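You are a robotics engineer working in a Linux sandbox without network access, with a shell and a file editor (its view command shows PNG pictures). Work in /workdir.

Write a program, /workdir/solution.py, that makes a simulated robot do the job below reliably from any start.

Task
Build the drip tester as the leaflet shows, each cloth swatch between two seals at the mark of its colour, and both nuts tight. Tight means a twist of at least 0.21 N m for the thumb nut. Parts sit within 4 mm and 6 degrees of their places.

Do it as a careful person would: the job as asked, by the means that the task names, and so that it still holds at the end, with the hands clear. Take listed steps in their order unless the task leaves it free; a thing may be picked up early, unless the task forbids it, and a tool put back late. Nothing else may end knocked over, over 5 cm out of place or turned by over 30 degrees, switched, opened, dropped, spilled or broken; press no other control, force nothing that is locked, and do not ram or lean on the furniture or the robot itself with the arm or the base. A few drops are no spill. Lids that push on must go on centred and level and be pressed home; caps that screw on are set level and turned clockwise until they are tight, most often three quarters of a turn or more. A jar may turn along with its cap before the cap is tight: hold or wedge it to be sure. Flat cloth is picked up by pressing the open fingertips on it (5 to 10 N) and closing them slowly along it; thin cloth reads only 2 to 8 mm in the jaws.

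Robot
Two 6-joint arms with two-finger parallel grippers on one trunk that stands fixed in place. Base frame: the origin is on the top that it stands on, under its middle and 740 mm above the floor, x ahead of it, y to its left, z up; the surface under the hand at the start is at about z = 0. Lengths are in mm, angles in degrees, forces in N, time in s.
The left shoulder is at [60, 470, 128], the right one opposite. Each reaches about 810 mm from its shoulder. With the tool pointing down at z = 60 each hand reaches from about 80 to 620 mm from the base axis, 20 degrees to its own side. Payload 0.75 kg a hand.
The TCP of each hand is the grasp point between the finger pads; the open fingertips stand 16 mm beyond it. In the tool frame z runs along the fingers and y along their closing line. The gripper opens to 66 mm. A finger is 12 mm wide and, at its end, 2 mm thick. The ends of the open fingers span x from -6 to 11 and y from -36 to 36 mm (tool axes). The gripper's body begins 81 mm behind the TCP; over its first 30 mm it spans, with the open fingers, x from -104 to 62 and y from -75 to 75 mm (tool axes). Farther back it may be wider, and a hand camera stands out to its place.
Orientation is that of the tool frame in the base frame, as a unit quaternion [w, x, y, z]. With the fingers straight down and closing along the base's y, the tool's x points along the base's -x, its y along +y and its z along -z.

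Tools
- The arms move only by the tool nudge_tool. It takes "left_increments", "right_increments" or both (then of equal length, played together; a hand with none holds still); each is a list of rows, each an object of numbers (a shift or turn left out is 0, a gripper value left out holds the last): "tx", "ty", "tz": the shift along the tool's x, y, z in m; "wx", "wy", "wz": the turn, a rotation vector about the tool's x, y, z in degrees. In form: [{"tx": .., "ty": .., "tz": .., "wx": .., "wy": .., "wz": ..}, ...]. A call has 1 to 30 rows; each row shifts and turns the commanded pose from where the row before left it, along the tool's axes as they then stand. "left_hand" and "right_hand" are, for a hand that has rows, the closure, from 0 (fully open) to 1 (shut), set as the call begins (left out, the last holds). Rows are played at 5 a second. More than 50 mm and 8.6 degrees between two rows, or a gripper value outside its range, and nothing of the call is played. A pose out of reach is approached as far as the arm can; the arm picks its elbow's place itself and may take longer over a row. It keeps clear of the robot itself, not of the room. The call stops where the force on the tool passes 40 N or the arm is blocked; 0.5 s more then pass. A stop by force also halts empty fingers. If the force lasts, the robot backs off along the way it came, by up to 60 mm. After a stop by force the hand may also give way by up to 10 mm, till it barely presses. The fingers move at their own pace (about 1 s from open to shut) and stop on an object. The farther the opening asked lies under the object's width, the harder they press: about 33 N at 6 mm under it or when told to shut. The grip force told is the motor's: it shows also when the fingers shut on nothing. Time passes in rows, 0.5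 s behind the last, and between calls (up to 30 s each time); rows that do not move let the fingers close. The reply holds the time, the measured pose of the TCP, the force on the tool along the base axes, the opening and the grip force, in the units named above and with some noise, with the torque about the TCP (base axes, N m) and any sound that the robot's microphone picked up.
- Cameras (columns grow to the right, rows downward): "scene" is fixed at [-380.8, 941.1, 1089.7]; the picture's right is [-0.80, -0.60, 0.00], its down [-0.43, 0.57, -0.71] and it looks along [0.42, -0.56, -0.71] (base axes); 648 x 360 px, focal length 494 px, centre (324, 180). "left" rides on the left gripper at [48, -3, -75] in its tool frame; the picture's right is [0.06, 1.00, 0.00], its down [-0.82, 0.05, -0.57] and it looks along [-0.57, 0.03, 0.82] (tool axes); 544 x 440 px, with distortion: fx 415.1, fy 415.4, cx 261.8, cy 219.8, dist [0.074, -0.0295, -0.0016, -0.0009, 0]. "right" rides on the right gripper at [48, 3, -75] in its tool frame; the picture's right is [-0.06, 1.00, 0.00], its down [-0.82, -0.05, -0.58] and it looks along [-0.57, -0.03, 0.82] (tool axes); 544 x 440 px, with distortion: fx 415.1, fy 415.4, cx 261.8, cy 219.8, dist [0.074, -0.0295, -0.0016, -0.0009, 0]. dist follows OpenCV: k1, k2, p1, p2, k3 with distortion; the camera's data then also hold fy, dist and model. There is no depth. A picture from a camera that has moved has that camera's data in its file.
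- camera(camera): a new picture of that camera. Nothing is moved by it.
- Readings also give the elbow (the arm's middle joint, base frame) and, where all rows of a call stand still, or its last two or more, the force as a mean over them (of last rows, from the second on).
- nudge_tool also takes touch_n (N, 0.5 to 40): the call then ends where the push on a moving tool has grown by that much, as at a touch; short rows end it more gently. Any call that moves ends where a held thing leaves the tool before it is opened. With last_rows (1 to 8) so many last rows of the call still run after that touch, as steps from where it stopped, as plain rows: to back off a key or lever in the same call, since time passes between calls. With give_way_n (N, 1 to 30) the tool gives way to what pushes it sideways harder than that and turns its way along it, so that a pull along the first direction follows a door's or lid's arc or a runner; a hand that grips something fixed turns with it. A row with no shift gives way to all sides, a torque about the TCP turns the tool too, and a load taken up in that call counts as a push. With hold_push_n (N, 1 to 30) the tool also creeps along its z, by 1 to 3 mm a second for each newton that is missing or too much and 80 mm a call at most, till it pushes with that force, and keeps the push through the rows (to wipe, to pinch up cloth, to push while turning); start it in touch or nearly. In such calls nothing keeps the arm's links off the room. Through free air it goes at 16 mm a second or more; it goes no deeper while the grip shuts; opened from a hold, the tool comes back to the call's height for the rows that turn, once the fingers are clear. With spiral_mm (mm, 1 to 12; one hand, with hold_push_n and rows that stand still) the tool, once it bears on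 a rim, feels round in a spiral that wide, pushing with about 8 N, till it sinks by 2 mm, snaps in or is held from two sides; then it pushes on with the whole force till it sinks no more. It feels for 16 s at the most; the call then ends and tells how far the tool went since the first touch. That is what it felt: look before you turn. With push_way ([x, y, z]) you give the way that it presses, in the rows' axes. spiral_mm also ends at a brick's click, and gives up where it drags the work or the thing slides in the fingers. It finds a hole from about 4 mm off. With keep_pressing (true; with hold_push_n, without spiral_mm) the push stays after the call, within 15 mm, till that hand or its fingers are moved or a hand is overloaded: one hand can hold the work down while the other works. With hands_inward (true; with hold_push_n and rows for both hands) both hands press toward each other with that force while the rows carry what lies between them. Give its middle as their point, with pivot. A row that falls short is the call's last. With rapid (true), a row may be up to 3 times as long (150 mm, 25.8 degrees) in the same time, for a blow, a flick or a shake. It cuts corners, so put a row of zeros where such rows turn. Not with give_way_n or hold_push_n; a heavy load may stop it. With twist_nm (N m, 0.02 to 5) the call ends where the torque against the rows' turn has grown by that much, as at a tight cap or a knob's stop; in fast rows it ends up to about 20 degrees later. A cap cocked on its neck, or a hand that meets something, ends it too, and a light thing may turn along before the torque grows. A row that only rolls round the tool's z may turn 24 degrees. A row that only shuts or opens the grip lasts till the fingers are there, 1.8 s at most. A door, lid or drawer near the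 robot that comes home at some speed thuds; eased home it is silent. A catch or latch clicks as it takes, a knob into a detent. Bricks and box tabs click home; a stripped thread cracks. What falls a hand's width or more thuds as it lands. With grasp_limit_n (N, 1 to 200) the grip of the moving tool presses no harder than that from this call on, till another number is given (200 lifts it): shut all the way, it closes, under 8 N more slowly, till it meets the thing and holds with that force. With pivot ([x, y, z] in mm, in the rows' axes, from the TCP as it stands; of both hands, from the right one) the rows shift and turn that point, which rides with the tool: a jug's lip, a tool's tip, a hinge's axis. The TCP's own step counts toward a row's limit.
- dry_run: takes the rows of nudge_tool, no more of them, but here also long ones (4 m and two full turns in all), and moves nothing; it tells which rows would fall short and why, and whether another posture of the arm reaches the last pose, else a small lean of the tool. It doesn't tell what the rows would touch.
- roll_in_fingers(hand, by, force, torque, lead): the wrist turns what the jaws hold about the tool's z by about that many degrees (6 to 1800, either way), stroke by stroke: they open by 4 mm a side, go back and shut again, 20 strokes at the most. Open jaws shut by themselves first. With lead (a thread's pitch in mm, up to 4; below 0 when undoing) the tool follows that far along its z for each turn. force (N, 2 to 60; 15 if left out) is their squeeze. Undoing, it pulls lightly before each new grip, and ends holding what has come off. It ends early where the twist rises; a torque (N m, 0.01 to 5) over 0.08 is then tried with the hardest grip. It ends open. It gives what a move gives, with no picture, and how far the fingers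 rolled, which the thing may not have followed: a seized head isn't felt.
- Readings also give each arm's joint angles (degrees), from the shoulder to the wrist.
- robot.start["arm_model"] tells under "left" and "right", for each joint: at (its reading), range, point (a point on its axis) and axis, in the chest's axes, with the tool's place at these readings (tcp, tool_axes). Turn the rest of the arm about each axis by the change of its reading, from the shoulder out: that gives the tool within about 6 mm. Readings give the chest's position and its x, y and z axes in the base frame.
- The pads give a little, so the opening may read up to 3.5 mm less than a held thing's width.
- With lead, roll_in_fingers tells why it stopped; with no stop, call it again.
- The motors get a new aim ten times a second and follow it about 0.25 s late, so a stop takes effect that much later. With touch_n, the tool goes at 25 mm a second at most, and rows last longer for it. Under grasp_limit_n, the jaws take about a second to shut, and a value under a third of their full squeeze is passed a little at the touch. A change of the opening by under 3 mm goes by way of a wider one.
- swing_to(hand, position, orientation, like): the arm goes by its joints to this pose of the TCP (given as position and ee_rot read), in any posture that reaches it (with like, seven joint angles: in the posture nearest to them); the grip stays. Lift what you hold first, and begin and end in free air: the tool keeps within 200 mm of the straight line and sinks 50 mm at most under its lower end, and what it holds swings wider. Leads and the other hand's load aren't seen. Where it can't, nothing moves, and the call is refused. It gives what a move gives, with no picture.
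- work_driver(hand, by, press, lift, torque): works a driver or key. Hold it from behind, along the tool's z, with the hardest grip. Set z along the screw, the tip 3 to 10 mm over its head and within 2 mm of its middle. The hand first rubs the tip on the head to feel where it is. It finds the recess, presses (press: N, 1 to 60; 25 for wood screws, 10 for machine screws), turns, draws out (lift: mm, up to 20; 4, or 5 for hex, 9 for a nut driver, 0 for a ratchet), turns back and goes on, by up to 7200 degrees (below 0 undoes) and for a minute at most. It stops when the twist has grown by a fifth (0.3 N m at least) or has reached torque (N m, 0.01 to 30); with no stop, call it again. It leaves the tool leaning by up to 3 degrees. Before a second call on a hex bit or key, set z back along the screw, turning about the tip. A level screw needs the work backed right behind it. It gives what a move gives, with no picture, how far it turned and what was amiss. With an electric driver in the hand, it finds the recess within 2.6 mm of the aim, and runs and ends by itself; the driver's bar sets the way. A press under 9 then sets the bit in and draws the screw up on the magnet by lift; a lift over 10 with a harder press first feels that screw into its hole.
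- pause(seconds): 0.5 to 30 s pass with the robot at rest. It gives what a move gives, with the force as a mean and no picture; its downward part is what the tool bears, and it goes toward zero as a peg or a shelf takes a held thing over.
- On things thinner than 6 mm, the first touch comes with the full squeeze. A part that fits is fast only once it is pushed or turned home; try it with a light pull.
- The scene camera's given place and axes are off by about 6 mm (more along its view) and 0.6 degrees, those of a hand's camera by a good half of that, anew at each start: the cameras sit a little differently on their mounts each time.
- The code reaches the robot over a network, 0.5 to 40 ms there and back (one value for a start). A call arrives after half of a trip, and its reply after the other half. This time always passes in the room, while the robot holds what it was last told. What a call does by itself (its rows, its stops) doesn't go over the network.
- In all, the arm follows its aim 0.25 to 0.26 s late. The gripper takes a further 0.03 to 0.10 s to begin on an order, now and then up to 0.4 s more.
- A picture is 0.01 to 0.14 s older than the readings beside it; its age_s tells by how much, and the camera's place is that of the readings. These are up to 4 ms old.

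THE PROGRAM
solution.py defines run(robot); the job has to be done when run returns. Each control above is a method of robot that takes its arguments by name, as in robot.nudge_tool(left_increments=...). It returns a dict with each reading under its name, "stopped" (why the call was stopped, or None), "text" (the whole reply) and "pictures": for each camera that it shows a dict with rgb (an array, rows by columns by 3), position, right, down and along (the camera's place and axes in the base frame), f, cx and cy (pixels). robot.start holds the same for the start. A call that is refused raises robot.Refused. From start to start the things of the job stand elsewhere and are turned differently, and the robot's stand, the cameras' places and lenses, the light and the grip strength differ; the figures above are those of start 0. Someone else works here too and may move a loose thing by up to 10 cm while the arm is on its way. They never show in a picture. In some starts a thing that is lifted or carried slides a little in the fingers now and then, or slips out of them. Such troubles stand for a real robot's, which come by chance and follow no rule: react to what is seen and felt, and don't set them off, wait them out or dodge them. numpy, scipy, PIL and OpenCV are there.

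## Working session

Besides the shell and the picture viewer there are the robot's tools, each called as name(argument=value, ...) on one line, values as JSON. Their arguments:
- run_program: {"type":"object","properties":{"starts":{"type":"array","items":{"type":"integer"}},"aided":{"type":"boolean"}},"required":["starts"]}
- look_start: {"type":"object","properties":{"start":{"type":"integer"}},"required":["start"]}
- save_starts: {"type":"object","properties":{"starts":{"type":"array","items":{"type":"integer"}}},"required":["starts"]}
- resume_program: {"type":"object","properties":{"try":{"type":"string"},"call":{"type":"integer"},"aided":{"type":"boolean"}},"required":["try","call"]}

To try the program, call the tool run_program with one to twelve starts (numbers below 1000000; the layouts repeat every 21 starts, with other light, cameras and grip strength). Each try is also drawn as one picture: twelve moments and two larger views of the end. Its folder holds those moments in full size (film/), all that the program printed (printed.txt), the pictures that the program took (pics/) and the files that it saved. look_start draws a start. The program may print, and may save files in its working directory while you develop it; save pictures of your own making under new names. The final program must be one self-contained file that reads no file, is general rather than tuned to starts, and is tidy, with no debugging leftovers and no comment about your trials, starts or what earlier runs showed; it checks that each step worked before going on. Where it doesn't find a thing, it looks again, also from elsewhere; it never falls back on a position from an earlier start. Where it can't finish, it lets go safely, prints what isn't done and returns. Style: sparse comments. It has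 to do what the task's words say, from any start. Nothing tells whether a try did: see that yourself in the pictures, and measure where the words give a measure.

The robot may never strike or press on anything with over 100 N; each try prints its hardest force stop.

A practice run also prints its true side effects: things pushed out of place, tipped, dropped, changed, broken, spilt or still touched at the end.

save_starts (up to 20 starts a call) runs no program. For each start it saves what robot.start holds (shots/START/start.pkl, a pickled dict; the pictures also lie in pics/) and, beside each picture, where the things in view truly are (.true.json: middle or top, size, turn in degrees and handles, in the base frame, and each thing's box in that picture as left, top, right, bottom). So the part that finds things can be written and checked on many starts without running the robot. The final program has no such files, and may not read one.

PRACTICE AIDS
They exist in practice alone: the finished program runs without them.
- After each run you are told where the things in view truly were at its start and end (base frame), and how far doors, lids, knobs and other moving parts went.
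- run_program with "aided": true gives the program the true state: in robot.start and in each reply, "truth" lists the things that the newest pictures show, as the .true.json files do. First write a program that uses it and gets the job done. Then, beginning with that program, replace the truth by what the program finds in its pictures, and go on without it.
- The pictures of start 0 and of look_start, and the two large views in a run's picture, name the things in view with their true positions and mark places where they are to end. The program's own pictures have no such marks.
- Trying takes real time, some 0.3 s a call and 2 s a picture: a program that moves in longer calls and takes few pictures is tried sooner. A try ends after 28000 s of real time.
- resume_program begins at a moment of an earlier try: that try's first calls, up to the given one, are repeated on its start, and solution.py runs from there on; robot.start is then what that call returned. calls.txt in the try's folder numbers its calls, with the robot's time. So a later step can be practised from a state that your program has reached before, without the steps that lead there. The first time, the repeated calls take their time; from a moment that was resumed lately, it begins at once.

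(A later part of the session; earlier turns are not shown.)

run_program(starts=[54,55,56,57,58,59,60,61,62,63,64,65])

```text
start 54: the program ran to its end; ended at 567 s after 564 calls; force stops 7, the hardest at 42 N; side effects: dt cup0 is still touched; picture: runs/019_start54/film.png
truly, at the start (base frame, mm): drip tester base middle [190.0, -119.0, 63.0], turned 113.0 degrees; white lower plate middle [112.0, 167.0, 17.0], turned -98.0 degrees; teal upper plate middle [400.0, -232.0, 14.0], turned -92.0 degrees; tube yoke middle [476.0, -525.0, 9.0], turned -111.0 degrees; drip cup middle [451.0, 133.0, 18.0], turned 71.0 degrees; spacer sleeve middle [439.0, 67.0, 25.0], turned -54.0 degrees; rubber seal middle [362.0, 87.0, 4.0], turned -96.0 degrees; rubber seal middle [284.0, 280.0, 4.0], turned -106.0 degrees; blue swatch hoop middle [167.0, -579.0, 4.0], turned -133.0 degrees; water tube middle [192.0, -363.0, 60.0], turned -64.0 degrees; funnel middle [306.0, 237.0, 28.0], turned 57.0 degrees; drip cup middle [366.0, -14.0, 18.0], turned 83.0 degrees; spacer sleeve middle [208.0, 282.0, 25.0], turned -95.0 degrees; rubber seal middle [217.0, 124.0, 4.0], turned -100.0 degrees; rubber seal middle [391.0, 401.0, 4.0], turned 59.0 degrees; orange swatch hoop middle [275.0, -475.0, 4.0], turned 29.0 degrees
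truly, at the end (base frame, mm): drip tester base middle [190.0, -119.0, 63.0], turned 113.0 degrees; white lower plate middle [112.0, 167.0, 17.0], turned -98.0 degrees; teal upper plate middle [400.0, -232.0, 14.0], turned -92.0 degrees; tube yoke middle [476.0, -525.0, 9.0], turned -111.0 degrees; drip cup middle [174.0, -85.0, 68.0], turned 23.0 degrees; spacer sleeve middle [232.0, -217.0, 39.0], turned 180.0 degrees; rubber seal middle [362.0, 87.0, 4.0], turned -96.0 degrees; rubber seal middle [284.0, 280.0, 4.0], turned -106.0 degrees; water tube middle [192.0, -363.0, 60.0], turned -64.0 degrees; funnel middle [306.0, 237.0, 28.0], turned 57.0 degrees; drip cup middle [175.0, -81.0, 32.0], turned 118.0 degrees; spacer sleeve middle [149.0, -21.0, 39.0], turned -132.0 degrees; rubber seal middle [217.0, 124.0, 4.0], turned -100.0 degrees; rubber seal middle [391.0, 401.0, 4.0], turned 59.0 degrees; orange swatch hoop middle [275.0, -475.0, 4.0], turned 29.0 degrees; water tube middle [466.0, -249.0, 60.0], turned -177.0 degrees
group 0 real 949 troubles 11 drops 2 open ['cup', 'cup']

start 55: the program ran to its end; ended at 879 s after 926 calls; force stops 0; side effects: none; picture: runs/019_start55/film.png
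truly, at the start (base frame, mm): drip tester base middle [301.0, 53.0, 63.0], turned -91.0 degrees; white lower plate middle [442.0, 232.0, 17.0], turned 87.0 degrees; teal upper plate middle [458.0, -37.0, 14.0], turned -85.0 degrees; tube yoke middle [513.0, -280.0, 9.0], turned 35.0 degrees; drip cup middle [164.0, 107.0, 18.0], turned 116.0 degrees; spacer sleeve middle [471.0, 593.0, 25.0], turned 52.0 degrees; rubber seal middle [251.0, 245.0, 4.0], turned -94.0 degrees; rubber seal middle [232.0, 444.0, 4.0], turned -98.0 degrees; blue swatch hoop middle [402.0, -235.0, 4.0], turned -127.0 degrees; water tube middle [191.0, 30.0, 60.0], turned -142.0 degrees; funnel middle [247.0, 345.0, 28.0], turned -164.0 degrees; drip cup middle [132.0, 335.0, 18.0], turned -163.0 degrees; spacer sleeve middle [321.0, 232.0, 25.0], turned 81.0 degrees; rubber seal middle [244.0, 345.0, 4.0], turned -90.0 degrees; rubber seal middle [233.0, 532.0, 4.0], turned -96.0 degrees; orange swatch hoop middle [83.0, -97.0, 4.0], turned 160.0 degrees
truly, at the end (base frame, mm): drip tester base middle [300.0, 53.0, 63.0], turned -91.0 degrees; white lower plate middle [300.0, 52.0, 81.0], turned 89.0 degrees; teal upper plate middle [300.0, 52.0, 112.0], turned -91.0 degrees; tube yoke middle [513.0, -280.0, 9.0], turned 35.0 degrees; water tube middle [191.0, 30.0, 60.0], turned -142.0 degrees; funnel middle [418.0, 414.0, 38.0], turned -140.0 degrees; water tube middle [342.0, -136.0, 60.0], turned -47.0 degrees; funnel middle [331.0, 372.0, 28.0], turned 97.0 degrees; thumb nut middle [298.0, -53.0, 116.0], turned 96.0 degrees; thumb nut middle [302.0, 159.0, 116.0], turned -163.0 degrees; leaflet middle [629.0, 104.0, 133.0], turned -89.0 degrees; funnel block middle [418.0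, 455.0, 13.0], turned -90.0 degrees
group 1 real 1483 troubles 7 drops 3 open ['tube', 'tube']

start 56: the program ran to its end; ended at 565 s after 446 calls; force stops 0; side effects: none; picture: runs/019_start56/film.png
truly, at the start (base frame, mm): drip tester base middle [283.0, -11.0, 63.0], turned -80.0 degrees; white lower plate middle [418.0, 130.0, 17.0], turned -90.0 degrees; teal upper plate middle [415.0, -146.0, 14.0], turned -87.0 degrees; tube yoke middle [371.0, -368.0, 9.0], turned -113.0 degrees; drip cup middle [56.0, 280.0, 18.0], turned 165.0 degrees; spacer sleeve middle [266.0, 410.0, 25.0], turned -24.0 degrees; rubber seal middle [244.0, 187.0, 4.0], turned -122.0 degrees; rubber seal middle [225.0, 265.0, 4.0], turned -81.0 degrees; blue swatch hoop middle [249.0, -372.0, 4.0], turned -124.0 degrees; water tube middle [128.0, -3.0, 60.0], turned -70.0 degrees; funnel middle [536.0, 230.0, 28.0], turned 156.0 degrees; drip cup middle [192.0, 469.0, 18.0], turned -138.0 degrees; spacer sleeve middle [265.0, 356.0, 25.0], turned -19.0 degrees; rubber seal middle [338.0, 299.0, 4.0], turned 50.0 degrees; rubber seal middle [351.0, 407.0, 4.0], turned -95.0 degrees; orange swatch hoop middle [122.0, -326.0, 4.0], turned 42.0 degrees
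truly, at the end (base frame, mm): drip tester base middle [283.0, -11.0, 63.0], turned -80.0 degrees; white lower plate middle [283.0, -11.0, 81.0], turned -80.0 degrees; teal upper plate middle [342.0, -194.0, 37.0], turned -108.0 degrees; tube yoke middle [405.0, -388.0, 9.0], turned -163.0 degrees; drip cup middle [290.0, -51.0, 32.0], turned -170.0 degrees; rubber seal middle [244.0, 187.0, 4.0], turned -122.0 degrees; rubber seal middle [225.0, 265.0, 4.0], turned -81.0 degrees; blue swatch hoop middle [333.0, -110.0, 18.0], turned 16.0 degrees; water tube middle [128.0, -3.0, 60.0], turned -70.0 degrees; funnel middle [536.0, 230.0, 28.0], turned 156.0 degrees; drip cup middle [277.0, 27.0, 32.0], turned -173.0 degrees; spacer sleeve middle [301.0, -116.0, 39.0], turned -42.0 degrees; rubber seal middle [277.0, 29.0, 78.0], turned -1.0 degrees; rubber seal middle [290.0, -50.0, 78.0], turned 21.0 degrees; orange swatch hoop middle [122.0, -326.0, 4.0], turned 42.0 degrees; water tube middle [171.0, -234.0, 60.0], turned -64.0 degrees
group 1 real 822 troubles 12 drops 3 open ['blue hoop', 'orange hoop']

start 57: the program ran to its end; ended at 768 s after 726 calls; force stops 0; side effects: none; picture: runs/019_start57/film.png
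truly, at the start (base frame, mm): drip tester base middle [303.0, -78.0, 63.0], turned -90.0 degrees; white lower plate middle [453.0, 70.0, 17.0], turned -86.0 degrees; teal upper plate middle [469.0, -263.0, 14.0], turned 92.0 degrees; tube yoke middle [361.0, -517.0, 9.0], turned 103.0 degrees; drip cup middle [62.0, 267.0, 18.0], turned 43.0 degrees; spacer sleeve middle [196.0, 109.0, 25.0], turned 171.0 degrees; rubber seal middle [264.0, 144.0, 4.0], turned -83.0 degrees; rubber seal middle [257.0, 242.0, 4.0], turned -82.0 degrees; blue swatch hoop middle [241.0, -323.0, 4.0], turned -16.0 degrees; water tube middle [304.0, -307.0, 60.0], turned 6.0 degrees; funnel middle [269.0, 364.0, 28.0], turned -128.0 degrees; drip cup middle [166.0, -31.0, 18.0], turned 119.0 degrees; spacer sleeve middle [496.0, 363.0, 25.0], turned 48.0 degrees; rubber seal middle [376.0, 176.0, 4.0], turned -86.0 degrees; rubber seal middle [397.0, 417.0, 4.0], turned 55.0 degrees; orange swatch hoop middle [97.0, -313.0, 4.0], turned 119.0 degrees
truly, at the end (base frame, mm): drip tester base middle [303.0, -79.0, 63.0], turned -91.0 degrees; white lower plate middle [303.0, -79.0, 81.0], turned -91.0 degrees; teal upper plate middle [302.0, -79.0, 112.0], turned 89.0 degrees; tube yoke middle [361.0, -517.0, 9.0], turned 103.0 degrees; water tube middle [420.0, -341.0, 60.0], turned 115.0 degrees; funnel middle [269.0, 364.0, 28.0], turned -128.0 degrees; rubber seal middle [302.0, -118.0, 94.0], turned -127.0 degrees; orange swatch hoop middle [303.0, -119.0, 86.0], turned 124.0 degrees; water tube middle [177.0, -226.0, 60.0], turned 136.0 degrees; funnel middle [41.0, 157.0, 28.0], turned -138.0 degrees; thumb nut middle [320.0, -353.0, 8.0], turned 84.0 degrees; thumb nut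 middle [301.0, -185.0, 116.0], turned 148.0 degrees; funnel block middle [418.0, 305.0, 13.0], turned -90.0 degrees
group 2 real 1157 troubles 12 drops 3 open ['nut', 'tube']

start 58: the program ran to its end; ended at 1016 s after 1102 calls; force stops 0; side effects: none; picture: runs/019_start58/film.png
truly, at the start (base frame, mm): drip tester base middle [283.0, 5.0, 63.0], turned -90.0 degrees; white lower plate middle [418.0, 130.0, 17.0], turned -90.0 degrees; teal upper plate middle [423.0, -171.0, 14.0], turned -96.0 degrees; drip cup middle [150.0, 3.0, 18.0], turned -94.0 degrees; spacer sleeve middle [122.0, 198.0, 25.0], turned -130.0 degrees; rubber seal middle [338.0, 198.0, 4.0], turned -95.0 degrees; rubber seal middle [255.0, 254.0, 4.0], turned -118.0 degrees; blue swatch hoop middle [82.0, -276.0, 4.0], turned -167.0 degrees; water tube middle [316.0, -172.0, 60.0], turned -180.0 degrees; funnel middle [429.0, 458.0, 28.0], turned 96.0 degrees; drip cup middle [205.0, 328.0, 18.0], turned 27.0 degrees; spacer sleeve middle [265.0, 427.0, 25.0], turned -22.0 degrees; rubber seal middle [326.0, 301.0, 4.0], turned -101.0 degrees; rubber seal middle [265.0, 508.0, 4.0], turned -171.0 degrees; orange swatch hoop middle [141.0, -182.0, 4.0], turned 141.0 degrees; water tube middle [46.0, -174.0, 60.0], turned 136.0 degrees
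truly, at the end (base frame, mm): drip tester base middle [283.0, 5.0, 63.0], turned -90.0 degrees; white lower plate middle [283.0, 5.0, 81.0], turned -90.0 degrees; teal upper plate middle [283.0, 6.0, 112.0], turned -90.0 degrees; tube yoke middle [283.0, 6.0, 227.0], turned -91.0 degrees; water tube middle [282.0, -34.0, 168.0], turned -165.0 degrees; funnel middle [284.0, 47.0, 247.0], turned 33.0 degrees; water tube middle [283.0, 46.0, 168.0], turned -96.0 degrees; funnel middle [282.0, -34.0, 247.0], turned -92.0 degrees; thumb nut middle [283.0, 111.0, 116.0], turned 179.0 degrees; thumb nut middle [283.0, -101.0, 116.0], turned 61.0 degrees; funnel block middle [418.0, 355.0, 13.0], turned -90.0 degrees
group 2 real 1675 troubles 3 drops 3 open []

start 59: the program ran to its end; ended at 1066 s after 835 calls; force stops 0; side effects: none; picture: runs/019_start59/film.png
truly, at the start (base frame, mm): drip tester base middle [303.0, -34.0, 63.0], turned -93.0 degrees; white lower plate middle [403.0, 249.0, 17.0], turned -87.0 degrees; teal upper plate middle [413.0, -46.0, 14.0], turned -90.0 degrees; tube yoke middle [493.0, -269.0, 9.0], turned 128.0 degrees; drip cup middle [571.0, 312.0, 18.0], turned 154.0 degrees; spacer sleeve middle [275.0, 333.0, 25.0], turned -173.0 degrees; rubber seal middle [322.0, 172.0, 4.0], turned -80.0 degrees; rubber seal middle [323.0, 446.0, 4.0], turned -69.0 degrees; blue swatch hoop middle [109.0, -39.0, 4.0], turned 148.0 degrees; water tube middle [28.0, -250.0, 60.0], turned 11.0 degrees; funnel middle [238.0, 409.0, 28.0], turned -24.0 degrees; spacer sleeve middle [491.0, 471.0, 25.0], turned 46.0 degrees; rubber seal middle [321.0, 269.0, 4.0], turned -106.0 degrees; rubber seal middle [355.0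, 566.0, 4.0], turned -120.0 degrees; orange swatch hoop middle [270.0, -354.0, 4.0], turned -39.0 degrees; funnel middle [235.0, 560.0, 28.0], turned -39.0 degrees
truly, at the end (base frame, mm): drip tester base middle [302.0, -35.0, 63.0], turned -94.0 degrees; white lower plate middle [302.0, -35.0, 81.0], turned -94.0 degrees; teal upper plate middle [302.0, -35.0, 112.0], turned -94.0 degrees; tube yoke middle [302.0, -34.0, 227.0], turned -94.0 degrees; drip cup middle [305.0, 6.0, 32.0], turned -135.0 degrees; water tube middle [300.0, -75.0, 168.0], turned -37.0 degrees; funnel middle [305.0, 6.0, 247.0], turned -78.0 degrees; drip cup middle [299.0, -75.0, 32.0], turned 120.0 degrees; water tube middle [305.0, 6.0, 168.0], turned 85.0 degrees; funnel middle [299.0, -74.0, 247.0], turned 171.0 degrees; funnel block middle [418.0, 455.0, 13.0], turned -90.0 degrees
group 3 real 1641 troubles 3 drops 2 open []

start 60: the program ran to its end; ended at 411 s after 366 calls; force stops 0; side effects: none; picture: runs/019_start60/film.png
truly, at the start (base frame, mm): drip tester base middle [255.0, -119.0, 63.0], turned -87.0 degrees; white lower plate middle [403.0, 23.0, 17.0], turned -98.0 degrees; teal upper plate middle [368.0, -250.0, 14.0], turned -90.0 degrees; tube yoke middle [435.0, -487.0, 9.0], turned 152.0 degrees; drip cup middle [144.0, 254.0, 18.0], turned -157.0 degrees; spacer sleeve middle [49.0, -64.0, 25.0], turned -65.0 degrees; rubber seal middle [287.0, 73.0, 4.0], turned 5.0 degrees; rubber seal middle [195.0, 171.0, 4.0], turned 77.0 degrees; blue swatch hoop middle [79.0, -186.0, 4.0], turned -86.0 degrees; water tube middle [450.0, -388.0, 60.0], turned -117.0 degrees; funnel middle [497.0, 257.0, 28.0], turned -64.0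 degrees; drip cup middle [135.0, -80.0, 18.0], turned -171.0 degrees; spacer sleeve middle [189.0, 85.0, 25.0], turned 145.0 degrees; rubber seal middle [300.0, 163.0, 4.0], turned -75.0 degrees; rubber seal middle [196.0, 346.0, 4.0], turned -100.0 degrees; orange swatch hoop middle [354.0, -584.0, 4.0], turned 5.0 degrees
truly, at the end (base frame, mm): drip tester base middle [255.0, -119.0, 63.0], turned -87.0 degrees; white lower plate middle [255.0, -118.0, 81.0], turned -87.0 degrees; teal upper plate middle [387.0, -40.0, 14.0], turned -87.0 degrees; tube yoke middle [435.0, -487.0, 9.0], turned 152.0 degrees; drip cup middle [257.0, -159.0, 32.0], turned -152.0 degrees; rubber seal middle [257.0, -158.0, 78.0], turned -74.0 degrees; blue swatch hoop middle [253.0, -78.0, 86.0], turned -83.0 degrees; water tube middle [450.0, -388.0, 60.0], turned -117.0 degrees; funnel middle [497.0, 257.0, 28.0], turned -64.0 degrees; spacer sleeve middle [260.0, -225.0, 39.0], turned 116.0 degrees; rubber seal middle [300.0, 163.0, 4.0], turned -75.0 degrees; rubber seal middle [196.0, 346.0, 4.0], turned -100.0 degrees; orange swatch hoop middle [327.0, -200.0, 13.0], turned 100.0 degrees; funnel middle [86.0, 78.0, 28.0], turned -84.0 degrees; thumb nut middle [268.0, -335.0, 8.0], turned 95.0 degrees; funnel block middle [368.0, 255.0, 13.0], turned -90.0 degrees
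group 2 real 668 troubles 10 drops 1 open ['orange hoop', 'seal']

start 61: the program ran to its end; ended at 480 s after 477 calls; force stops 0; side effects: none; picture: runs/019_start61/film.png
truly, at the start (base frame, mm): drip tester base middle [295.0, 41.0, 63.0], turned -93.0 degrees; white lower plate middle [428.0, 224.0, 17.0], turned -90.0 degrees; teal upper plate middle [415.0, -82.0, 14.0], turned -86.0 degrees; tube yoke middle [373.0, -390.0, 9.0], turned -23.0 degrees; drip cup middle [246.0, 254.0, 18.0], turned -174.0 degrees; spacer sleeve middle [284.0, 573.0, 25.0], turned -1.0 degrees; rubber seal middle [321.0, 244.0, 4.0], turned -77.0 degrees; rubber seal middle [345.0, 435.0, 4.0], turned 137.0 degrees; blue swatch hoop middle [103.0, 60.0, 4.0], turned 150.0 degrees; water tube middle [218.0, -143.0, 60.0], turned 177.0 degrees; funnel middle [343.0, 384.0, 17.0], turned 145.0 degrees; drip cup middle [228.0, 407.0, 18.0], turned -12.0 degrees; spacer sleeve middle [579.0, 393.0, 25.0], turned 146.0 degrees; rubber seal middle [286.0, 329.0, 4.0], turned -71.0 degrees; orange swatch hoop middle [173.0, 24.0, 4.0], turned 88.0 degrees; water tube middle [468.0, -287.0, 60.0], turned 157.0 degrees
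truly, at the end (base frame, mm): drip tester base middle [295.0, 41.0, 63.0], turned -93.0 degrees; white lower plate middle [351.0, 94.0, 31.0], turned -93.0 degrees; teal upper plate middle [559.0, -275.0, 14.0], turned 87.0 degrees; tube yoke middle [373.0, -390.0, 9.0], turned -23.0 degrees; drip cup middle [297.0, 81.0, 32.0], turned -125.0 degrees; spacer sleeve middle [301.0, 147.0, 39.0], turned -70.0 degrees; rubber seal middle [418.0, 301.0, 4.0], turned -63.0 degrees; rubber seal middle [345.0, 435.0, 4.0], turned 137.0 degrees; blue swatch hoop middle [103.0, 60.0, 4.0], turned 150.0 degrees; water tube middle [98.0, -97.0, 60.0], turned -153.0 degrees; funnel middle [343.0, 384.0, 17.0], turned 145.0 degrees; drip cup middle [292.0, 1.0, 32.0], turned -60.0 degrees; spacer sleeve middle [289.0, -65.0, 39.0], turned 140.0 degrees; rubber seal middle [286.0, 329.0, 4.0], turned -71.0 degrees; orange swatch hoop middle [173.0, 24.0, 4.0], turned 88.0 degrees; water tube middle [468.0, -287.0, 60.0], turned 157.0 degrees
group 0 real 735 troubles 12 drops 3 open ['white plate', 'seal']

start 62: the program ran to its end; ended at 352 s after 337 calls; force stops 0; side effects: none; picture: runs/019_start62/film.png
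truly, at the start (base frame, mm): drip tester base middle [303.0, -98.0, 63.0], turned -86.0 degrees; white lower plate middle [419.0, 10.0, 17.0], turned -90.0 degrees; teal upper plate middle [426.0, -286.0, 14.0], turned -89.0 degrees; tube yoke middle [541.0, -461.0, 9.0], turned 3.0 degrees; drip cup middle [89.0, 87.0, 18.0], turned -158.0 degrees; spacer sleeve middle [166.0, -156.0, 25.0], turned -170.0 degrees; rubber seal middle [323.0, 83.0, 4.0], turned -90.0 degrees; rubber seal middle [298.0, 232.0, 4.0], turned -147.0 degrees; blue swatch hoop middle [347.0, -305.0, 4.0], turned -14.0 degrees; water tube middle [62.0, -239.0, 60.0], turned 30.0 degrees; funnel middle [188.0, 211.0, 28.0], turned -106.0 degrees; drip cup middle [124.0, 345.0, 18.0], turned 103.0 degrees; spacer sleeve middle [541.0, 231.0, 25.0], turned -42.0 degrees; rubber seal middle [333.0, 144.0, 4.0], turned -89.0 degrees; rubber seal middle [216.0, 337.0, 4.0], turned -68.0 degrees; orange swatch hoop middle [273.0, -328.0, 4.0], turned -86.0 degrees
truly, at the end (base frame, mm): drip tester base middle [303.0, -98.0, 63.0], turned -86.0 degrees; white lower plate middle [303.0, -98.0, 81.0], turned -87.0 degrees; teal upper plate middle [426.0, -286.0, 14.0], turned -89.0 degrees; tube yoke middle [541.0, -461.0, 9.0], turned 3.0 degrees; spacer sleeve middle [310.0, -204.0, 39.0], turned 160.0 degrees; rubber seal middle [306.0, -137.0, 78.0], turned -87.0 degrees; blue swatch hoop middle [347.0, -305.0, 4.0], turned -14.0 degrees; water tube middle [62.0, -239.0, 60.0], turned 30.0 degrees; funnel middle [188.0, 211.0, 28.0], turned -106.0 degrees; drip cup middle [306.0, -138.0, 32.0], turned -28.0 degrees; rubber seal middle [216.0, 337.0, 4.0], turned -68.0 degrees; orange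 swatch hoop middle [273.0, -328.0, 4.0], turned -86.0 degrees; water tube middle [351.0, -436.0, 60.0], turned 106.0 degrees; funnel middle [229.0, 101.0, 28.0], turned 72.0 degrees; thumb nut middle [188.0, -414.0, 8.0], turned -113.0 degrees; thumb nut middle [234.0, -583.0, 8.0], turned -121.0 degrees
group 0 real 556 troubles 3 drops 3 open ['blue hoop', 'orange hoop']

start 63: the program ran to its end; ended at 993 s after 1441 calls; force stops 0; side effects: none; picture: runs/019_start63/film.png
truly, at the start (base frame, mm): drip tester base middle [292.0, 78.0, 63.0], turned -98.0 degrees; white lower plate middle [418.0, 230.0, 17.0], turned -90.0 degrees; teal upper plate middle [456.0, -44.0, 14.0], turned -101.0 degrees; tube yoke middle [474.0, -306.0, 9.0], turned -135.0 degrees; drip cup middle [483.0, 204.0, 18.0], turned -91.0 degrees; rubber seal middle [263.0, 301.0, 4.0], turned -96.0 degrees; rubber seal middle [204.0, 383.0, 4.0], turned -6.0 degrees; blue swatch hoop middle [305.0, -171.0, 4.0], turned 4.0 degrees; water tube middle [312.0, -109.0, 60.0], turned -152.0 degrees; funnel middle [258.0, 333.0, 20.0], turned -130.0 degrees; drip cup middle [210.0, 547.0, 18.0], turned -16.0 degrees; spacer sleeve middle [130.0, 84.0, 25.0], turned -170.0 degrees; rubber seal middle [304.0, 367.0, 4.0], turned -90.0 degrees; rubber seal middle [359.0, 495.0, 4.0], turned -87.0 degrees; orange swatch hoop middle [283.0, -242.0, 4.0], turned -42.0 degrees; water tube middle [466.0, -204.0, 60.0], turned 5.0 degrees
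truly, at the end (base frame, mm): drip tester base middle [292.0, 77.0, 63.0], turned -98.0 degrees; white lower plate middle [292.0, 77.0, 81.0], turned -98.0 degrees; teal upper plate middle [292.0, 77.0, 112.0], turned -98.0 degrees; tube yoke middle [366.0, 2.0, 17.0], turned -74.0 degrees; spacer sleeve middle [277.0, -28.0, 39.0], turned -31.0 degrees; rubber seal middle [287.0, 37.0, 94.0], turned -73.0 degrees; water tube middle [297.0, 117.0, 168.0], turned -114.0 degrees; funnel middle [362.0, 366.0, 17.0], turned -81.0 degrees; orange swatch hoop middle [287.0, 37.0, 86.0], turned -17.0 degrees; water tube middle [286.0, 38.0, 168.0], turned 45.0 degrees; funnel middle [520.0, 364.0, 28.0], turned 117.0 degrees; thumb nut middle [307.0, 182.0, 116.0], turned -78.0 degrees; thumb nut middle [277.0, -27.0, 116.0], turned -156.0 degrees; funnel block middle [418.0, 455.0, 13.0], turned -90.0 degrees; leaflet middle [624.0, 32.0, 133.0], turned -89.0 degrees
group 3 real 1741 troubles 11 drops 2 open ['yoke', 'funnel']

start 64: the program ran to its end; ended at 760 s after 705 calls; force stops 0; side effects: none; picture: runs/019_start64/film.png
truly, at the start (base frame, mm): drip tester base middle [278.0, 88.0, 63.0], turned -96.0 degrees; white lower plate middle [408.0, 217.0, 17.0], turned -92.0 degrees; teal upper plate middle [418.0, -50.0, 14.0], turned -90.0 degrees; tube yoke middle [558.0, -240.0, 9.0], turned 43.0 degrees; drip cup middle [120.0, 37.0, 18.0], turned 121.0 degrees; spacer sleeve middle [360.0, 580.0, 25.0], turned -132.0 degrees; rubber seal middle [302.0, 270.0, 4.0], turned -85.0 degrees; rubber seal middle [324.0, 440.0, 4.0], turned -104.0 degrees; blue swatch hoop middle [392.0, -322.0, 4.0], turned -92.0 degrees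; water tube middle [45.0, -262.0, 60.0], turned -80.0 degrees; funnel middle [225.0, 335.0, 28.0], turned -126.0 degrees; drip cup middle [205.0, 450.0, 18.0], turned 20.0 degrees; spacer sleeve middle [164.0, 177.0, 25.0], turned 30.0 degrees; rubber seal middle [313.0, 352.0, 4.0], turned -115.0 degrees; orange swatch hoop middle [445.0, -227.0, 4.0], turned -169.0 degrees; water tube middle [291.0, -130.0, 60.0], turned 4.0 degrees
truly, at the end (base frame, mm): drip tester base middle [278.0, 88.0, 63.0], turned -96.0 degrees; white lower plate middle [279.0, 88.0, 81.0], turned -96.0 degrees; teal upper plate middle [278.0, 88.0, 112.0], turned -96.0 degrees; tube yoke middle [558.0, -240.0, 9.0], turned 43.0 degrees; drip cup middle [274.0, 47.0, 32.0], turned 131.0 degrees; blue swatch hoop middle [283.0, 127.0, 86.0], turned 8.0 degrees; water tube middle [45.0, -262.0, 60.0], turned -80.0 degrees; funnel middle [225.0, 335.0, 28.0], turned -126.0 degrees; drip cup middle [283.0, 127.0, 32.0], turned -46.0 degrees; spacer sleeve middle [266.0, -18.0, 39.0], turned 47.0 degrees; orange swatch hoop middle [275.0, 48.0, 86.0], turned -114.0 degrees; water tube middle [354.0, -245.0, 60.0], turned -11.0 degrees; funnel middle [419.0, 414.0, 38.0], turned -126.0 degrees; thumb nut middle [229.0, -176.0, 8.0], turned -76.0 degrees; thumb nut middle [267.0, -18.0, 116.0], turned -179.0 degrees; funnel block middle [418.0, 455.0, 13.0], turned -90.0 degrees
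group 1 real 1248 troubles 12 drops 3 open ['nut', 'tube']

start 65: the program ran to its end; ended at 932 s after 771 calls; force stops 0; side effects: dt funnel1 is still touched; picture: runs/019_start65/film.png
truly, at the start (base frame, mm): drip tester base middle [300.0, -7.0, 63.0], turned -88.0 degrees; white lower plate middle [417.0, 144.0, 17.0], turned -90.0 degrees; teal upper plate middle [419.0, -150.0, 14.0], turned -89.0 degrees; tube yoke middle [222.0, -423.0, 9.0], turned 99.0 degrees; drip cup middle [205.0, 423.0, 18.0], turned -165.0 degrees; spacer sleeve middle [258.0, 420.0, 25.0], turned -10.0 degrees; rubber seal middle [224.0, 196.0, 4.0], turned -80.0 degrees; rubber seal middle [327.0, 332.0, 4.0], turned -59.0 degrees; blue swatch hoop middle [190.0, -150.0, 4.0], turned -16.0 degrees; water tube middle [185.0, -58.0, 60.0], turned -54.0 degrees; funnel middle [219.0, 350.0, 28.0], turned 159.0 degrees; drip cup middle [129.0, 114.0, 18.0], turned 138.0 degrees; spacer sleeve middle [123.0, 309.0, 25.0], turned 35.0 degrees; rubber seal middle [293.0, 246.0, 4.0], turned -78.0 degrees; rubber seal middle [346.0, 424.0, 4.0], turned 53.0 degrees; orange swatch hoop middle [275.0, -200.0, 4.0], turned 99.0 degrees
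truly, at the end (base frame, mm): drip tester base middle [299.0, -7.0, 63.0], turned -88.0 degrees; white lower plate middle [299.0, -8.0, 81.0], turned -88.0 degrees; teal upper plate middle [299.0, -8.0, 112.0], turned -88.0 degrees; tube yoke middle [299.0, -8.0, 227.0], turned 91.0 degrees; water tube middle [300.0, -47.0, 168.0], turned -67.0 degrees; funnel middle [298.0, 31.0, 247.0], turned 139.0 degrees; water tube middle [298.0, 32.0, 168.0], turned 160.0 degrees; funnel middle [27.0, 57.0, 16.0], turned -95.0 degrees; thumb nut middle [303.0, -113.0, 116.0], turned 70.0 degrees; thumb nut middle [296.0, 98.0, 116.0], turned 156.0 degrees; funnel block middle [418.0, 355.0, 13.0], turned -90.0 degrees
group 3 real 1545 troubles 11 drops 2 open ['funnel']
```

```bash
cd /workdir; for s in 54 56 57 60; do echo == $s; grep -E "MOVE|TROUBLE|DROP|FOUND|DEFEAT|CRASH|END" runs/019_start$s/trace.txt | cut -c1-170 | awk '/DROP/{f=1} f' | head -42; done
```

```text
== 54
  54 DROP sleeve 8 12 [150. -17. 152.]
  54 TROUBLE the sleeve slipped out of the fingers
  62   FOUND sleeve [(array([282., -19.,  10.]), 'tip 82', '0.86')]
  66 MOVE t=92 real=194 sleeve [209. 288.   0.] tip 0 left cost 0.7 tilt 10 turn 315 -> base [106.6   0.   13.4]
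  89 MOVE t=134 real=269 sleeve [234. -12.  15.] tip 97 left cost 0.6 tilt 90 turn 176 -> table [308.9  183.36  10.  ]
  91 TROUBLE the sleeve is not where it was
  97   FOUND sleeve [(array([235., -14.,  10.]), 'tip 90', '0.67')]
 101 MOVE t=168 real=328 sleeve [235. -14.  10.] tip 90 right cost 0.7 tilt 80 turn 0 -> table [ 330.08 -142.88   10.  ]
 104 TROUBLE the sleeve is not where it was
 107   FOUND sleeve [(array([234., -17.,  10.]), 'tip 90', '0.80')]
 126 MOVE t=202 real=373 sleeve [234. -17.  10.] tip 90 right cost 11.9 tilt 60 turn 0 -> table [240.   0.   0.]
 145 MOVE t=241 real=414 sleeve [240.   0.   0.] tip 0 right cost 0.8 tilt 10 turn 45 -> base [-106.6    0.    13.4]
 170 MOVE t=270 real=450 cup [369.  -8.   0.] tip 0 right cost 0.0 tilt 10 turn 60 -> base [40.   0.  14.4]
 182 DROP cup 8 13 [175. -76.  40.]
 182 TROUBLE the cup slipped out of the fingers
 202   FOUND cup [(array([13., 20., 20.]), 'tip 90', '0.78')]
 202 MOVE t=315 real=516 cup [454. 140.   0.] tip 0 left cost 1.0 tilt 10 turn 315 -> base [40.   0.  14.4]
 226 TROUBLE the left arm was stopped: stopped in row 11 (left hand): the force on the tool passed its limit at 40 N (the readings are from after the stop); the commanded
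 339 MOVE t=383 real=652 cup [  63. -123.    0.] tip 0 left cost 1.7 tilt 10 turn 240 -> base [40.   0.  14.4]
 367 TROUBLE the left arm was stopped: stopped in row 1 (left hand): the force on the tool passed its limit at 40 N (the readings are from after the stop); the commanded 
 376 TROUBLE the left arm was stopped: stopped in row 6 (left hand): the force on the tool passed its limit at 42 N (the readings are from after the stop); the commanded 
 467 MOVE t=469 real=805 cup [  59. -118.    0.] tip 0 left cost 1.8 tilt 10 turn 225 -> base [40.   0.  14.4]
 472 TROUBLE the cup is not where it was
 477   FOUND cup [(array([12., 21., 20.]), 'tip 90', '0.62'), (array([  50., -116.,    0.]), 'tip 0', '1.00')]
 485 MOVE t=489 real=824 cup [  50. -116.    0.] tip 0 right cost 0.1 tilt 10 turn 75 -> base [40.   0.  14.4]
 501 TROUBLE the right arm was stopped: stopped in row 11 (right hand): the force on the tool passed its limit at 40 N (the readings are from after the stop); the command
 534   FOUND cup [(array([13., 21., 20.]), 'tip 90', '0.64'), (array([  62., -116.,    0.]), 'tip 0', '1.00')]
 539 MOVE t=532 real=892 cup [  62. -116.    0.] tip 0 right cost 0.0 tilt 10 turn 90 -> base [40.   0.  14.4]
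 556 TROUBLE the right arm was stopped: stopped in row 9 (right hand): the force on the tool passed its limit at 41 N (the readings are from after the stop); the commande
 564 TROUBLE the right arm was stopped: stopped in row 2 (right hand): the force on the tool passed its limit at 40 N (the readings are from after the stop); the commande
 564 END t=567 real=949
== 56
 271 DROP seal 9 17 [276.  24. 152.]
 271 TROUBLE the seal slipped out of the fingers
 279   FOUND seal [(array([244., 186.,  -0.]), 'tip 0', '1.00'), (array([387., 223.,  -0.]), 'tip 0', '1.00')]
 279 MOVE t=349 real=512 seal [340. 297.  -0.] tip 0 left cost 0.7 tilt 10 turn 330 -> white plate [-40.   0.  10.]
 298 MOVE t=373 real=550 seal [387. 223.  -0.] tip 0 left cost 1.2 tilt 10 turn 315 -> white plate [40.  0. 10.]
 337 MOVE t=399 real=600 blue hoop [ 245. -375.   -0.] tip 0 right cost 0.5 tilt 10 turn 30 -> white plate [-40.   0.  18.]
 349 DROP blue hoop 11 18 [275.  29. 134.]
 349 TROUBLE the blue hoop slipped out of the fingers
 368   FOUND tube [(array([127.,  -5.,   0.]), 'tip 0', '0.98')]
 372   FOUND tube [(array([127.,  -4.,   0.]), 'tip 0', '1.00'), (array([ 169., -237.,    0.]), 'tip 0', '0.96')]
 388   FOUND blue hoop [(array([ 332., -112.,   21.]), 'tip 72', '0.90')]
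 388 MOVE t=476 real=697 teal plate [ 414. -149.    0.] tip 0 right cost 1.0 tilt 10 turn 0 -> table [ 500. -440.    0.]
 400 DROP teal plate 6 36 [ 382. -255.  205.]
 400 TROUBLE the teal plate slipped out of the fingers
 406 TROUBLE the blue hoop can't be got at
 411 TROUBLE the blue hoop can't be got at
 416 TROUBLE the blue hoop can't be got at
 421 TROUBLE the blue hoop can't be got at
 426 TROUBLE the blue hoop can't be got at
 431 TROUBLE the blue hoop can't be got at
 436 TROUBLE the blue hoop can't be got at
 441 TROUBLE the blue hoop can't be got at
 446 TROUBLE the blue hoop can't be got at
 446 END t=565 real=822
== 57
 275 DROP orange hoop 2 14 [ 163. -191.  165.]
 275 TROUBLE the orange hoop slipped out of the fingers
 280   FOUND orange hoop [(array([ 107., -290.,   -0.]), 'tip 0', '1.00')]
 284 MOVE t=356 real=524 orange hoop [ 107. -290.   -0.] tip 0 right cost 0.6 tilt 10 turn 90 -> white plate [40.  0. 18.]
 303 MOVE t=384 real=567 blue hoop [ 241. -325.   -0.] tip 0 right cost 2.0 tilt 10 turn 15 -> white plate [-40.   0.  18.]
 324 MOVE t=411 real=609 seal [377. 176.  -0.] tip 0 left cost 0.6 tilt 10 turn 315 -> white plate [-40.   0.  26.]
 343 MOVE t=439 real=646 seal [400. 418.  -0.] tip 0 left cost 6.0 tilt 30 turn 90 -> white plate [40.  0. 26.]
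 365 MOVE t=474 real=692 teal plate [ 470. -265.    0.] tip 0 right cost 0.5 tilt 10 turn 180 -> base [ 0.   0.  97.9]
 389 MOVE t=510 real=748 nut [ 273. -394.   -0.] tip 0 right cost 0.0 tilt 0 turn 30 -> base [106.6   0.  108.4]
 400 DROP nut 4 10 [ 301. -183.  153.]
 400 TROUBLE the nut slipped out of the fingers
 404   FOUND nut [(array([ 328., -350.,   15.]), 'tip 90', '0.91')]
 404 MOVE t=529 real=768 nut [ 348. -398.   -0.] tip 0 right cost 0.1 tilt 0 turn 345 -> base [106.6   0.  108.4]
 505 MOVE t=644 real=967 tube [ 306. -309.    0.] tip 0 right cost 0.2 tilt 10 turn 30 -> table [ 420. -360.    0.]
 517 DROP tube 10 12 [ 421. -359.   26.]
 517 TROUBLE the tube slipped out of the fingers
 665 MOVE t=668 real=1024 nut [ 330. -351.   14.] tip 90 right cost 2.1 tilt 80 turn -179 -> table [ 437.01 -432.85   15.  ]
 668   FOUND tube [(array([ 306., -405.,   16.]), 'tip 90', '0.99')]
 670 TROUBLE the nut is not where it was
 672 MOVE t=687 real=1037 tube [ 306. -405.   16.] tip 90 right cost 4.8 tilt 45 turn 359 -> table [ 420. -340.    0.]
 696 TROUBLE the nut can't be got at
 701 TROUBLE the nut can't be got at
 706 TROUBLE the nut can't be got at
 711 TROUBLE the nut can't be got at
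 716 TROUBLE the nut can't be got at
 721 TROUBLE the nut can't be got at
 726 TROUBLE the nut can't be got at
 726 END t=768 real=1157
== 60
 297 DROP orange hoop 15 20 [ 258. -158.  118.]
 297 TROUBLE the orange hoop slipped out of the fingers
 303   FOUND orange hoop [(array([ 328., -199.,   15.]), 'tip 57', '0.81')]
 303 MOVE t=335 real=549 teal plate [ 373. -249.    0.] tip 0 right cost 0.9 tilt 10 turn 0 -> table [ 400. -120.    0.]
 324   FOUND orange hoop [(array([ 331., -198.,    6.]), 'tip 25', '0.93')]
 324 MOVE t=366 real=598 teal plate [ 401. -119.    0.] tip 0 right cost 0.7 tilt 10 turn 180 -> table [ 420. -220.    0.]
 326 TROUBLE the teal plate is not where it was
 331 TROUBLE the orange hoop can't be got at
 336 TROUBLE the orange hoop can't be got at
 341 TROUBLE the orange hoop can't be got at
 346 TROUBLE the orange hoop can't be got at
 351 TROUBLE the orange hoop can't be got at
 356 TROUBLE the orange hoop can't be got at
 361 TROUBLE the orange hoop can't be got at
 366 TROUBLE the orange hoop can't be got at
 366 END t=411 real=668
```

```bash
cd /workdir; for s in 61 63 64 65 55; do echo == $s; grep -E "MOVE|TROUBLE|DROP|FOUND|DEFEAT|CRASH|END" runs/019_start$s/trace.txt | cut -c1-150 | awk '/DROP/{f=1} f' | uniq -f1 | head -36; done
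```

```text
== 61
  64 DROP sleeve 2 18 [341. 502. 162.]
  64 TROUBLE the sleeve slipped out of the fingers
  69   FOUND sleeve [(array([293., 575.,   0.]), 'tip 0', '1.00'), (array([582., 391.,   0.]), 'tip 0', '1.00')]
  69 MOVE t=118 real=224 sleeve [293. 575.   0.] tip 0 left cost 0.6 tilt 10 turn 30 -> base [-106.6    0.    13.4]
  88 MOVE t=147 real=260 sleeve [582. 391.   0.] tip 0 left cost 3.0 tilt 20 turn 315 -> base [106.6   0.   13.4]
 115 MOVE t=180 real=306 cup [248. 253.   0.] tip 0 left cost 0.0 tilt 10 turn 315 -> base [40.   0.  14.4]
 126 DROP cup 2 15 [291. 108. 179.]
 126 TROUBLE the cup slipped out of the fingers
 134   FOUND cup [(array([193., 212.,  20.]), 'tip 90', '0.95')]
 134 MOVE t=204 real=336 cup [230. 406.   0.] tip 0 left cost 0.0 tilt 10 turn 345 -> base [40.   0.  14.4]
 301 MOVE t=229 real=410 cup [193. 212.  20.] tip 90 left cost 5.6 tilt 50 turn 359 -> table [ 80. 140.   0.]
 322 MOVE t=266 real=446 cup [ 80. 139.   0.] tip 0 left cost 0.7 tilt 10 turn 270 -> base [-40.    0.   14.4]
 354 MOVE t=309 real=500 white plate [430. 222.   0.] tip 0 left cost 0.4 tilt 10 turn 0 -> base [ 0.   0.  63.4]
 365 DROP white plate 7 10 [298.  34. 154.]
 365 TROUBLE the white plate slipped out of the fingers
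 369   FOUND white plate [(array([352.,  92.,  14.]), 'tip 1', '0.74')]
 369 MOVE t=332 real=535 teal plate [417. -85.   0.] tip 0 right cost 8.0 tilt 20 turn 0 -> table [ 560. -280.    0.]
 390 MOVE t=371 real=585 seal [323. 242.  -0.] tip 0 left cost 0.2 tilt 10 turn 315 -> table [420. 300.   0.]
 411 MOVE t=400 real=623 tube [ 219. -147.    0.] tip 0 right cost 0.2 tilt 10 turn 60 -> table [ 100. -100.    0.]
 437 TROUBLE the white plate can't be got at
 477 END t=480 real=735
== 63
1008 DROP funnel 6 31 [291. 343. 168.]
1008 TROUBLE the funnel slipped out of the fingers
1009 MOVE t=532 real=896 seal [258. 304.  -0.] tip 0 left cost 1.0 tilt 10 turn 30 -> white plate [-40.   0.  26.]
1012   FOUND funnel [(array([514., 372.,   0.]), 'tip 4', '0.77'), (array([331., 364.,   6.]), 'tip 68', '0.83')]
1028 MOVE t=559 real=934 teal plate [459. -39.   0.] tip 0 right cost 2.8 tilt 20 turn 0 -> base [ 0.   0.  97.9]
1059 MOVE t=601 real=997 nut [ 314. -400.   -0.] tip 0 right cost 0.0 tilt 0 turn 15 -> base [106.6   0.  108.4]
1222 MOVE t=711 real=1289 nut [ 366. -180.   -0.] tip 0 right cost 0.3 tilt 10 turn 75 -> table [160.  40.   0.]
1287 MOVE t=739 real=1337 nut [159.  38.   0.] tip 0 right cost 0.2 tilt 10 turn 75 -> table [160.  40.   0.]
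1305 MOVE t=760 real=1363 nut [160.  40.   0.] tip 0 left cost 0.0 tilt 0 turn 270 -> base [-106.6    0.   108.4]
1360 MOVE t=874 real=1561 tube [ 473. -198.    0.] tip 0 right cost 3.1 tilt 20 turn 30 -> teal plate [40.  0. 10.]
1382 MOVE t=904 real=1604 tube [ 315. -106.    0.] tip 0 left cost 3.5 tilt 20 turn 285 -> teal plate [-40.   0.  10.]
1407   FOUND yoke [(array([ 479., -301.,    0.]), 'tip 0', '0.91')]
1407 MOVE t=949 real=1672 yoke [ 479. -301.    0.] tip 0 right cost 4.3 tilt 30 turn 0 -> teal plate [  0.   0. 120.]
1418 DROP yoke 14 16 [285.  83. 250.]
1418 TROUBLE the yoke slipped out of the fingers
1422   FOUND yoke [(array([365.,   5.,  10.]), 'tip 13', '0.75')]
1426 TROUBLE the yoke can't be got at
1441 END t=993 real=1741
== 64
 211 DROP seal 4 23 [376. 440. 178.]
 211 TROUBLE the seal slipped out of the fingers
 216   FOUND seal [(array([300., 274.,  -0.]), 'tip 0', '1.00'), (array([320., 446.,  -0.]), 'tip 0', '1.00'), (array([289., 559.,  -0.]), 'tip 0', '1
 216 MOVE t=270 real=451 seal [289. 559.  -0.] tip 0 left cost 0.8 tilt 10 turn 30 -> white plate [40.  0. 10.]
 235 MOVE t=296 real=489 seal [320. 446.  -0.] tip 0 left cost 1.1 tilt 10 turn 315 -> white plate [-40.   0.  10.]
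 254 MOVE t=322 real=528 orange hoop [ 452. -223.   -0.] tip 0 right cost 0.7 tilt 10 turn 30 -> white plate [40.  0. 18.]
 277 MOVE t=353 real=575 blue hoop [ 400. -319.   -0.] tip 0 right cost 6.2 tilt 30 turn 345 -> white plate [-40.   0.  18.]
 288 DROP blue hoop 2 21 [ 416. -197.  171.]
 288 TROUBLE the blue hoop slipped out of the fingers
 292   FOUND blue hoop [(array([ 406., -327.,   -0.]), 'tip 0', '1.00')]
 292 MOVE t=375 real=598 blue hoop [ 406. -327.   -0.] tip 0 right cost 6.1 tilt 30 turn 345 -> white plate [-40.   0.  18.]
 312 MOVE t=402 real=640 seal [300. 274.  -0.] tip 0 left cost 0.4 tilt 10 turn 300 -> white plate [40.  0. 26.]
 366 MOVE t=431 real=690 funnel [323. 373.   6.] tip 2 left cost 0.2 tilt 10 turn 330 -> wooden block [-40.    0.   10.5]
 389 MOVE t=462 real=727 seal [311. 357.  -0.] tip 0 left cost 0.4 tilt 10 turn 345 -> white plate [-40.   0.  26.]
 407 MOVE t=485 real=756 teal plate [422. -44.   0.] tip 0 right cost 3.0 tilt 20 turn 0 -> base [ 0.   0.  97.9]
 420 DROP teal plate 2 9 [308.  69. 158.]
 420 TROUBLE the teal plate slipped out of the fingers
 424   FOUND teal plate [(array([423., -44.,   0.]), 'tip 0', '0.87')]
 424 MOVE t=511 real=780 teal plate [423. -44.   0.] tip 0 left cost 3.0 tilt 20 turn 180 -> base [ 0.   0.  97.9]
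 457 MOVE t=560 real=849 nut [ 183. -227.   -0.] tip 0 right cost 0.0 tilt 0 turn 60 -> base [106.6   0.  108.4]
 644 MOVE t=674 real=1120 tube [ 297. -124.    0.] tip 0 right cost 0.2 tilt 10 turn 60 -> table [ 360. -240.    0.]
 670 TROUBLE the nut can't be got at
 705 END t=760 real=1248
== 65
 602 DROP yoke 7 31 [ 310. -326.  263.]
 602 TROUBLE the yoke slipped out of the fingers
 607   FOUND yoke [(array([ 280., -406.,    0.]), 'tip 0', '0.89')]
 607 MOVE t=751 real=1271 yoke [ 280. -406.    0.] tip 0 right cost 1.3 tilt 20 turn 0 -> teal plate [  0.   0. 120.]
 643 MOVE t=784 real=1325 funnel [120. 214.   6.] tip 1 left cost 0.7 tilt 20 turn 285 -> yoke [-40.    0.    1.5]
 656 DROP funnel 9 12 [296.  32. 265.]
 656 TROUBLE the funnel slipped out of the fingers
 660   FOUND funnel [(array([235.,  60.,   5.]), 'tip 68', '0.76')]
 666 MOVE t=811 real=1361 funnel [235.  60.   5.] tip 68 left cost 4.7 tilt 50 turn 0 -> yoke [-40.    0.    1.5]
 675 TROUBLE the funnel slipped out of the fingers
 687   FOUND funnel [(array([64., 57., 13.]), 'tip 75', '0.57')]
 701 MOVE t=844 real=1404 funnel [219. 349.  -0.] tip 4 left cost 1.1 tilt 20 turn 315 -> yoke [-40.    0.    1.5]
 732   FOUND funnel [(array([ 1., 60.,  6.]), 'tip 68', '0.96')]
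 735 TROUBLE the funnel can't be got at
 771 END t=932 real=1545
== 55
 236 DROP seal 7 24 [409. 344. 187.]
 236 TROUBLE the seal slipped out of the fingers
 240   FOUND seal [(array([252., 244.,  -0.]), 'tip 0', '0.91'), (array([340., 481.,  -0.]), 'tip 0', '1.00')]
 240 MOVE t=299 real=455 seal [340. 481.  -0.] tip 0 left cost 0.7 tilt 10 turn 0 -> white plate [40.  0. 10.]
 259 MOVE t=325 real=495 seal [252. 244.  -0.] tip 0 left cost 0.8 tilt 10 turn 330 -> white plate [-40.   0.  10.]
 282 MOVE t=350 real=537 orange hoop [ 80. -97.  -0.] tip 0 right cost 0.5 tilt 10 turn 90 -> white plate [40.  0. 18.]
 302 MOVE t=379 real=577 blue hoop [ 398. -238.   -0.] tip 0 right cost 3.6 tilt 20 turn 60 -> white plate [-40.   0.  18.]
 313 DROP blue hoop 4 15 [373.  -5. 173.]
 313 TROUBLE the blue hoop slipped out of the fingers
 323   FOUND blue hoop [(array([ 410., -200.,   -0.]), 'tip 0', '1.00')]
 323 MOVE t=406 real=610 blue hoop [ 410. -200.   -0.] tip 0 right cost 3.8 tilt 20 turn 75 -> white plate [-40.   0.  18.]
 356 MOVE t=432 real=650 seal [235. 445.  -0.] tip 0 left cost 0.4 tilt 10 turn 330 -> white plate [-40.   0.  26.]
 359   FOUND seal [(array([260., 452.,   0.]), 'tip 0', '1.00')]
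 359 TROUBLE the seal is not where it was
 366 MOVE t=442 real=664 seal [260. 452.   0.] tip 0 left cost 0.3 tilt 10 turn 0 -> white plate [-40.   0.  26.]
 368   FOUND seal [(array([330., 470.,   0.]), 'tip 0', '1.00')]
 368 TROUBLE the seal is not where it was
 369 MOVE t=447 real=670 seal [330. 470.   0.] tip 0 left cost 0.3 tilt 10 turn 0 -> white plate [-40.   0.  26.]
 478 MOVE t=470 real=728 funnel [248. 346.   1.] tip 1 left cost 0.2 tilt 10 turn 315 -> wooden block [-40.    0.   10.5]
 502 MOVE t=504 real=761 seal [246. 345.  -0.] tip 0 left cost 2.6 tilt 10 turn 330 -> white plate [40.  0. 26.]
 520 MOVE t=528 real=798 teal plate [457. -41.   0.] tip 0 right cost 1.9 tilt 10 turn 0 -> base [ 0.   0.  97.9]
 532 DROP teal plate 5 11 [296.  53. 152.]
 532 TROUBLE the teal plate slipped out of the fingers
 536   FOUND teal plate [(array([433., -63.,   0.]), 'tip 0', '0.85')]
 536 MOVE t=553 real=824 teal plate [433. -63.   0.] tip 0 right cost 1.6 tilt 10 turn 0 -> base [ 0.   0.  97.9]
 559 MOVE t=582 real=865 nut [ 277. -271.   -0.] tip 0 right cost 0.0 tilt 0 turn 45 -> base [106.6   0.  108.4]
 734 MOVE t=688 real=1137 nut [ 148. -377.   -0.] tip 0 right cost 3.6 tilt 20 turn 45 -> table [120.   0.   0.]
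 752 TROUBLE the right arm was stopped: out of reach
 847 MOVE t=742 real=1245 nut [ 180. -120.    0.] tip 0 right cost 0.2 tilt 10 turn 75 -> table [120.   0.   0.]
 865 MOVE t=766 real=1275 nut [120.  -1.   0.] tip 0 left cost 0.2 tilt 0 turn 240 -> base [-106.6    0.   108.4]
 926 MOVE t=878 real=1483 tube [189.  30.   0.] tip 0 left cost 0.4 tilt 0 turn 285 -> teal plate [-40.   0.  10.]
 926 END t=878 real=1483
```

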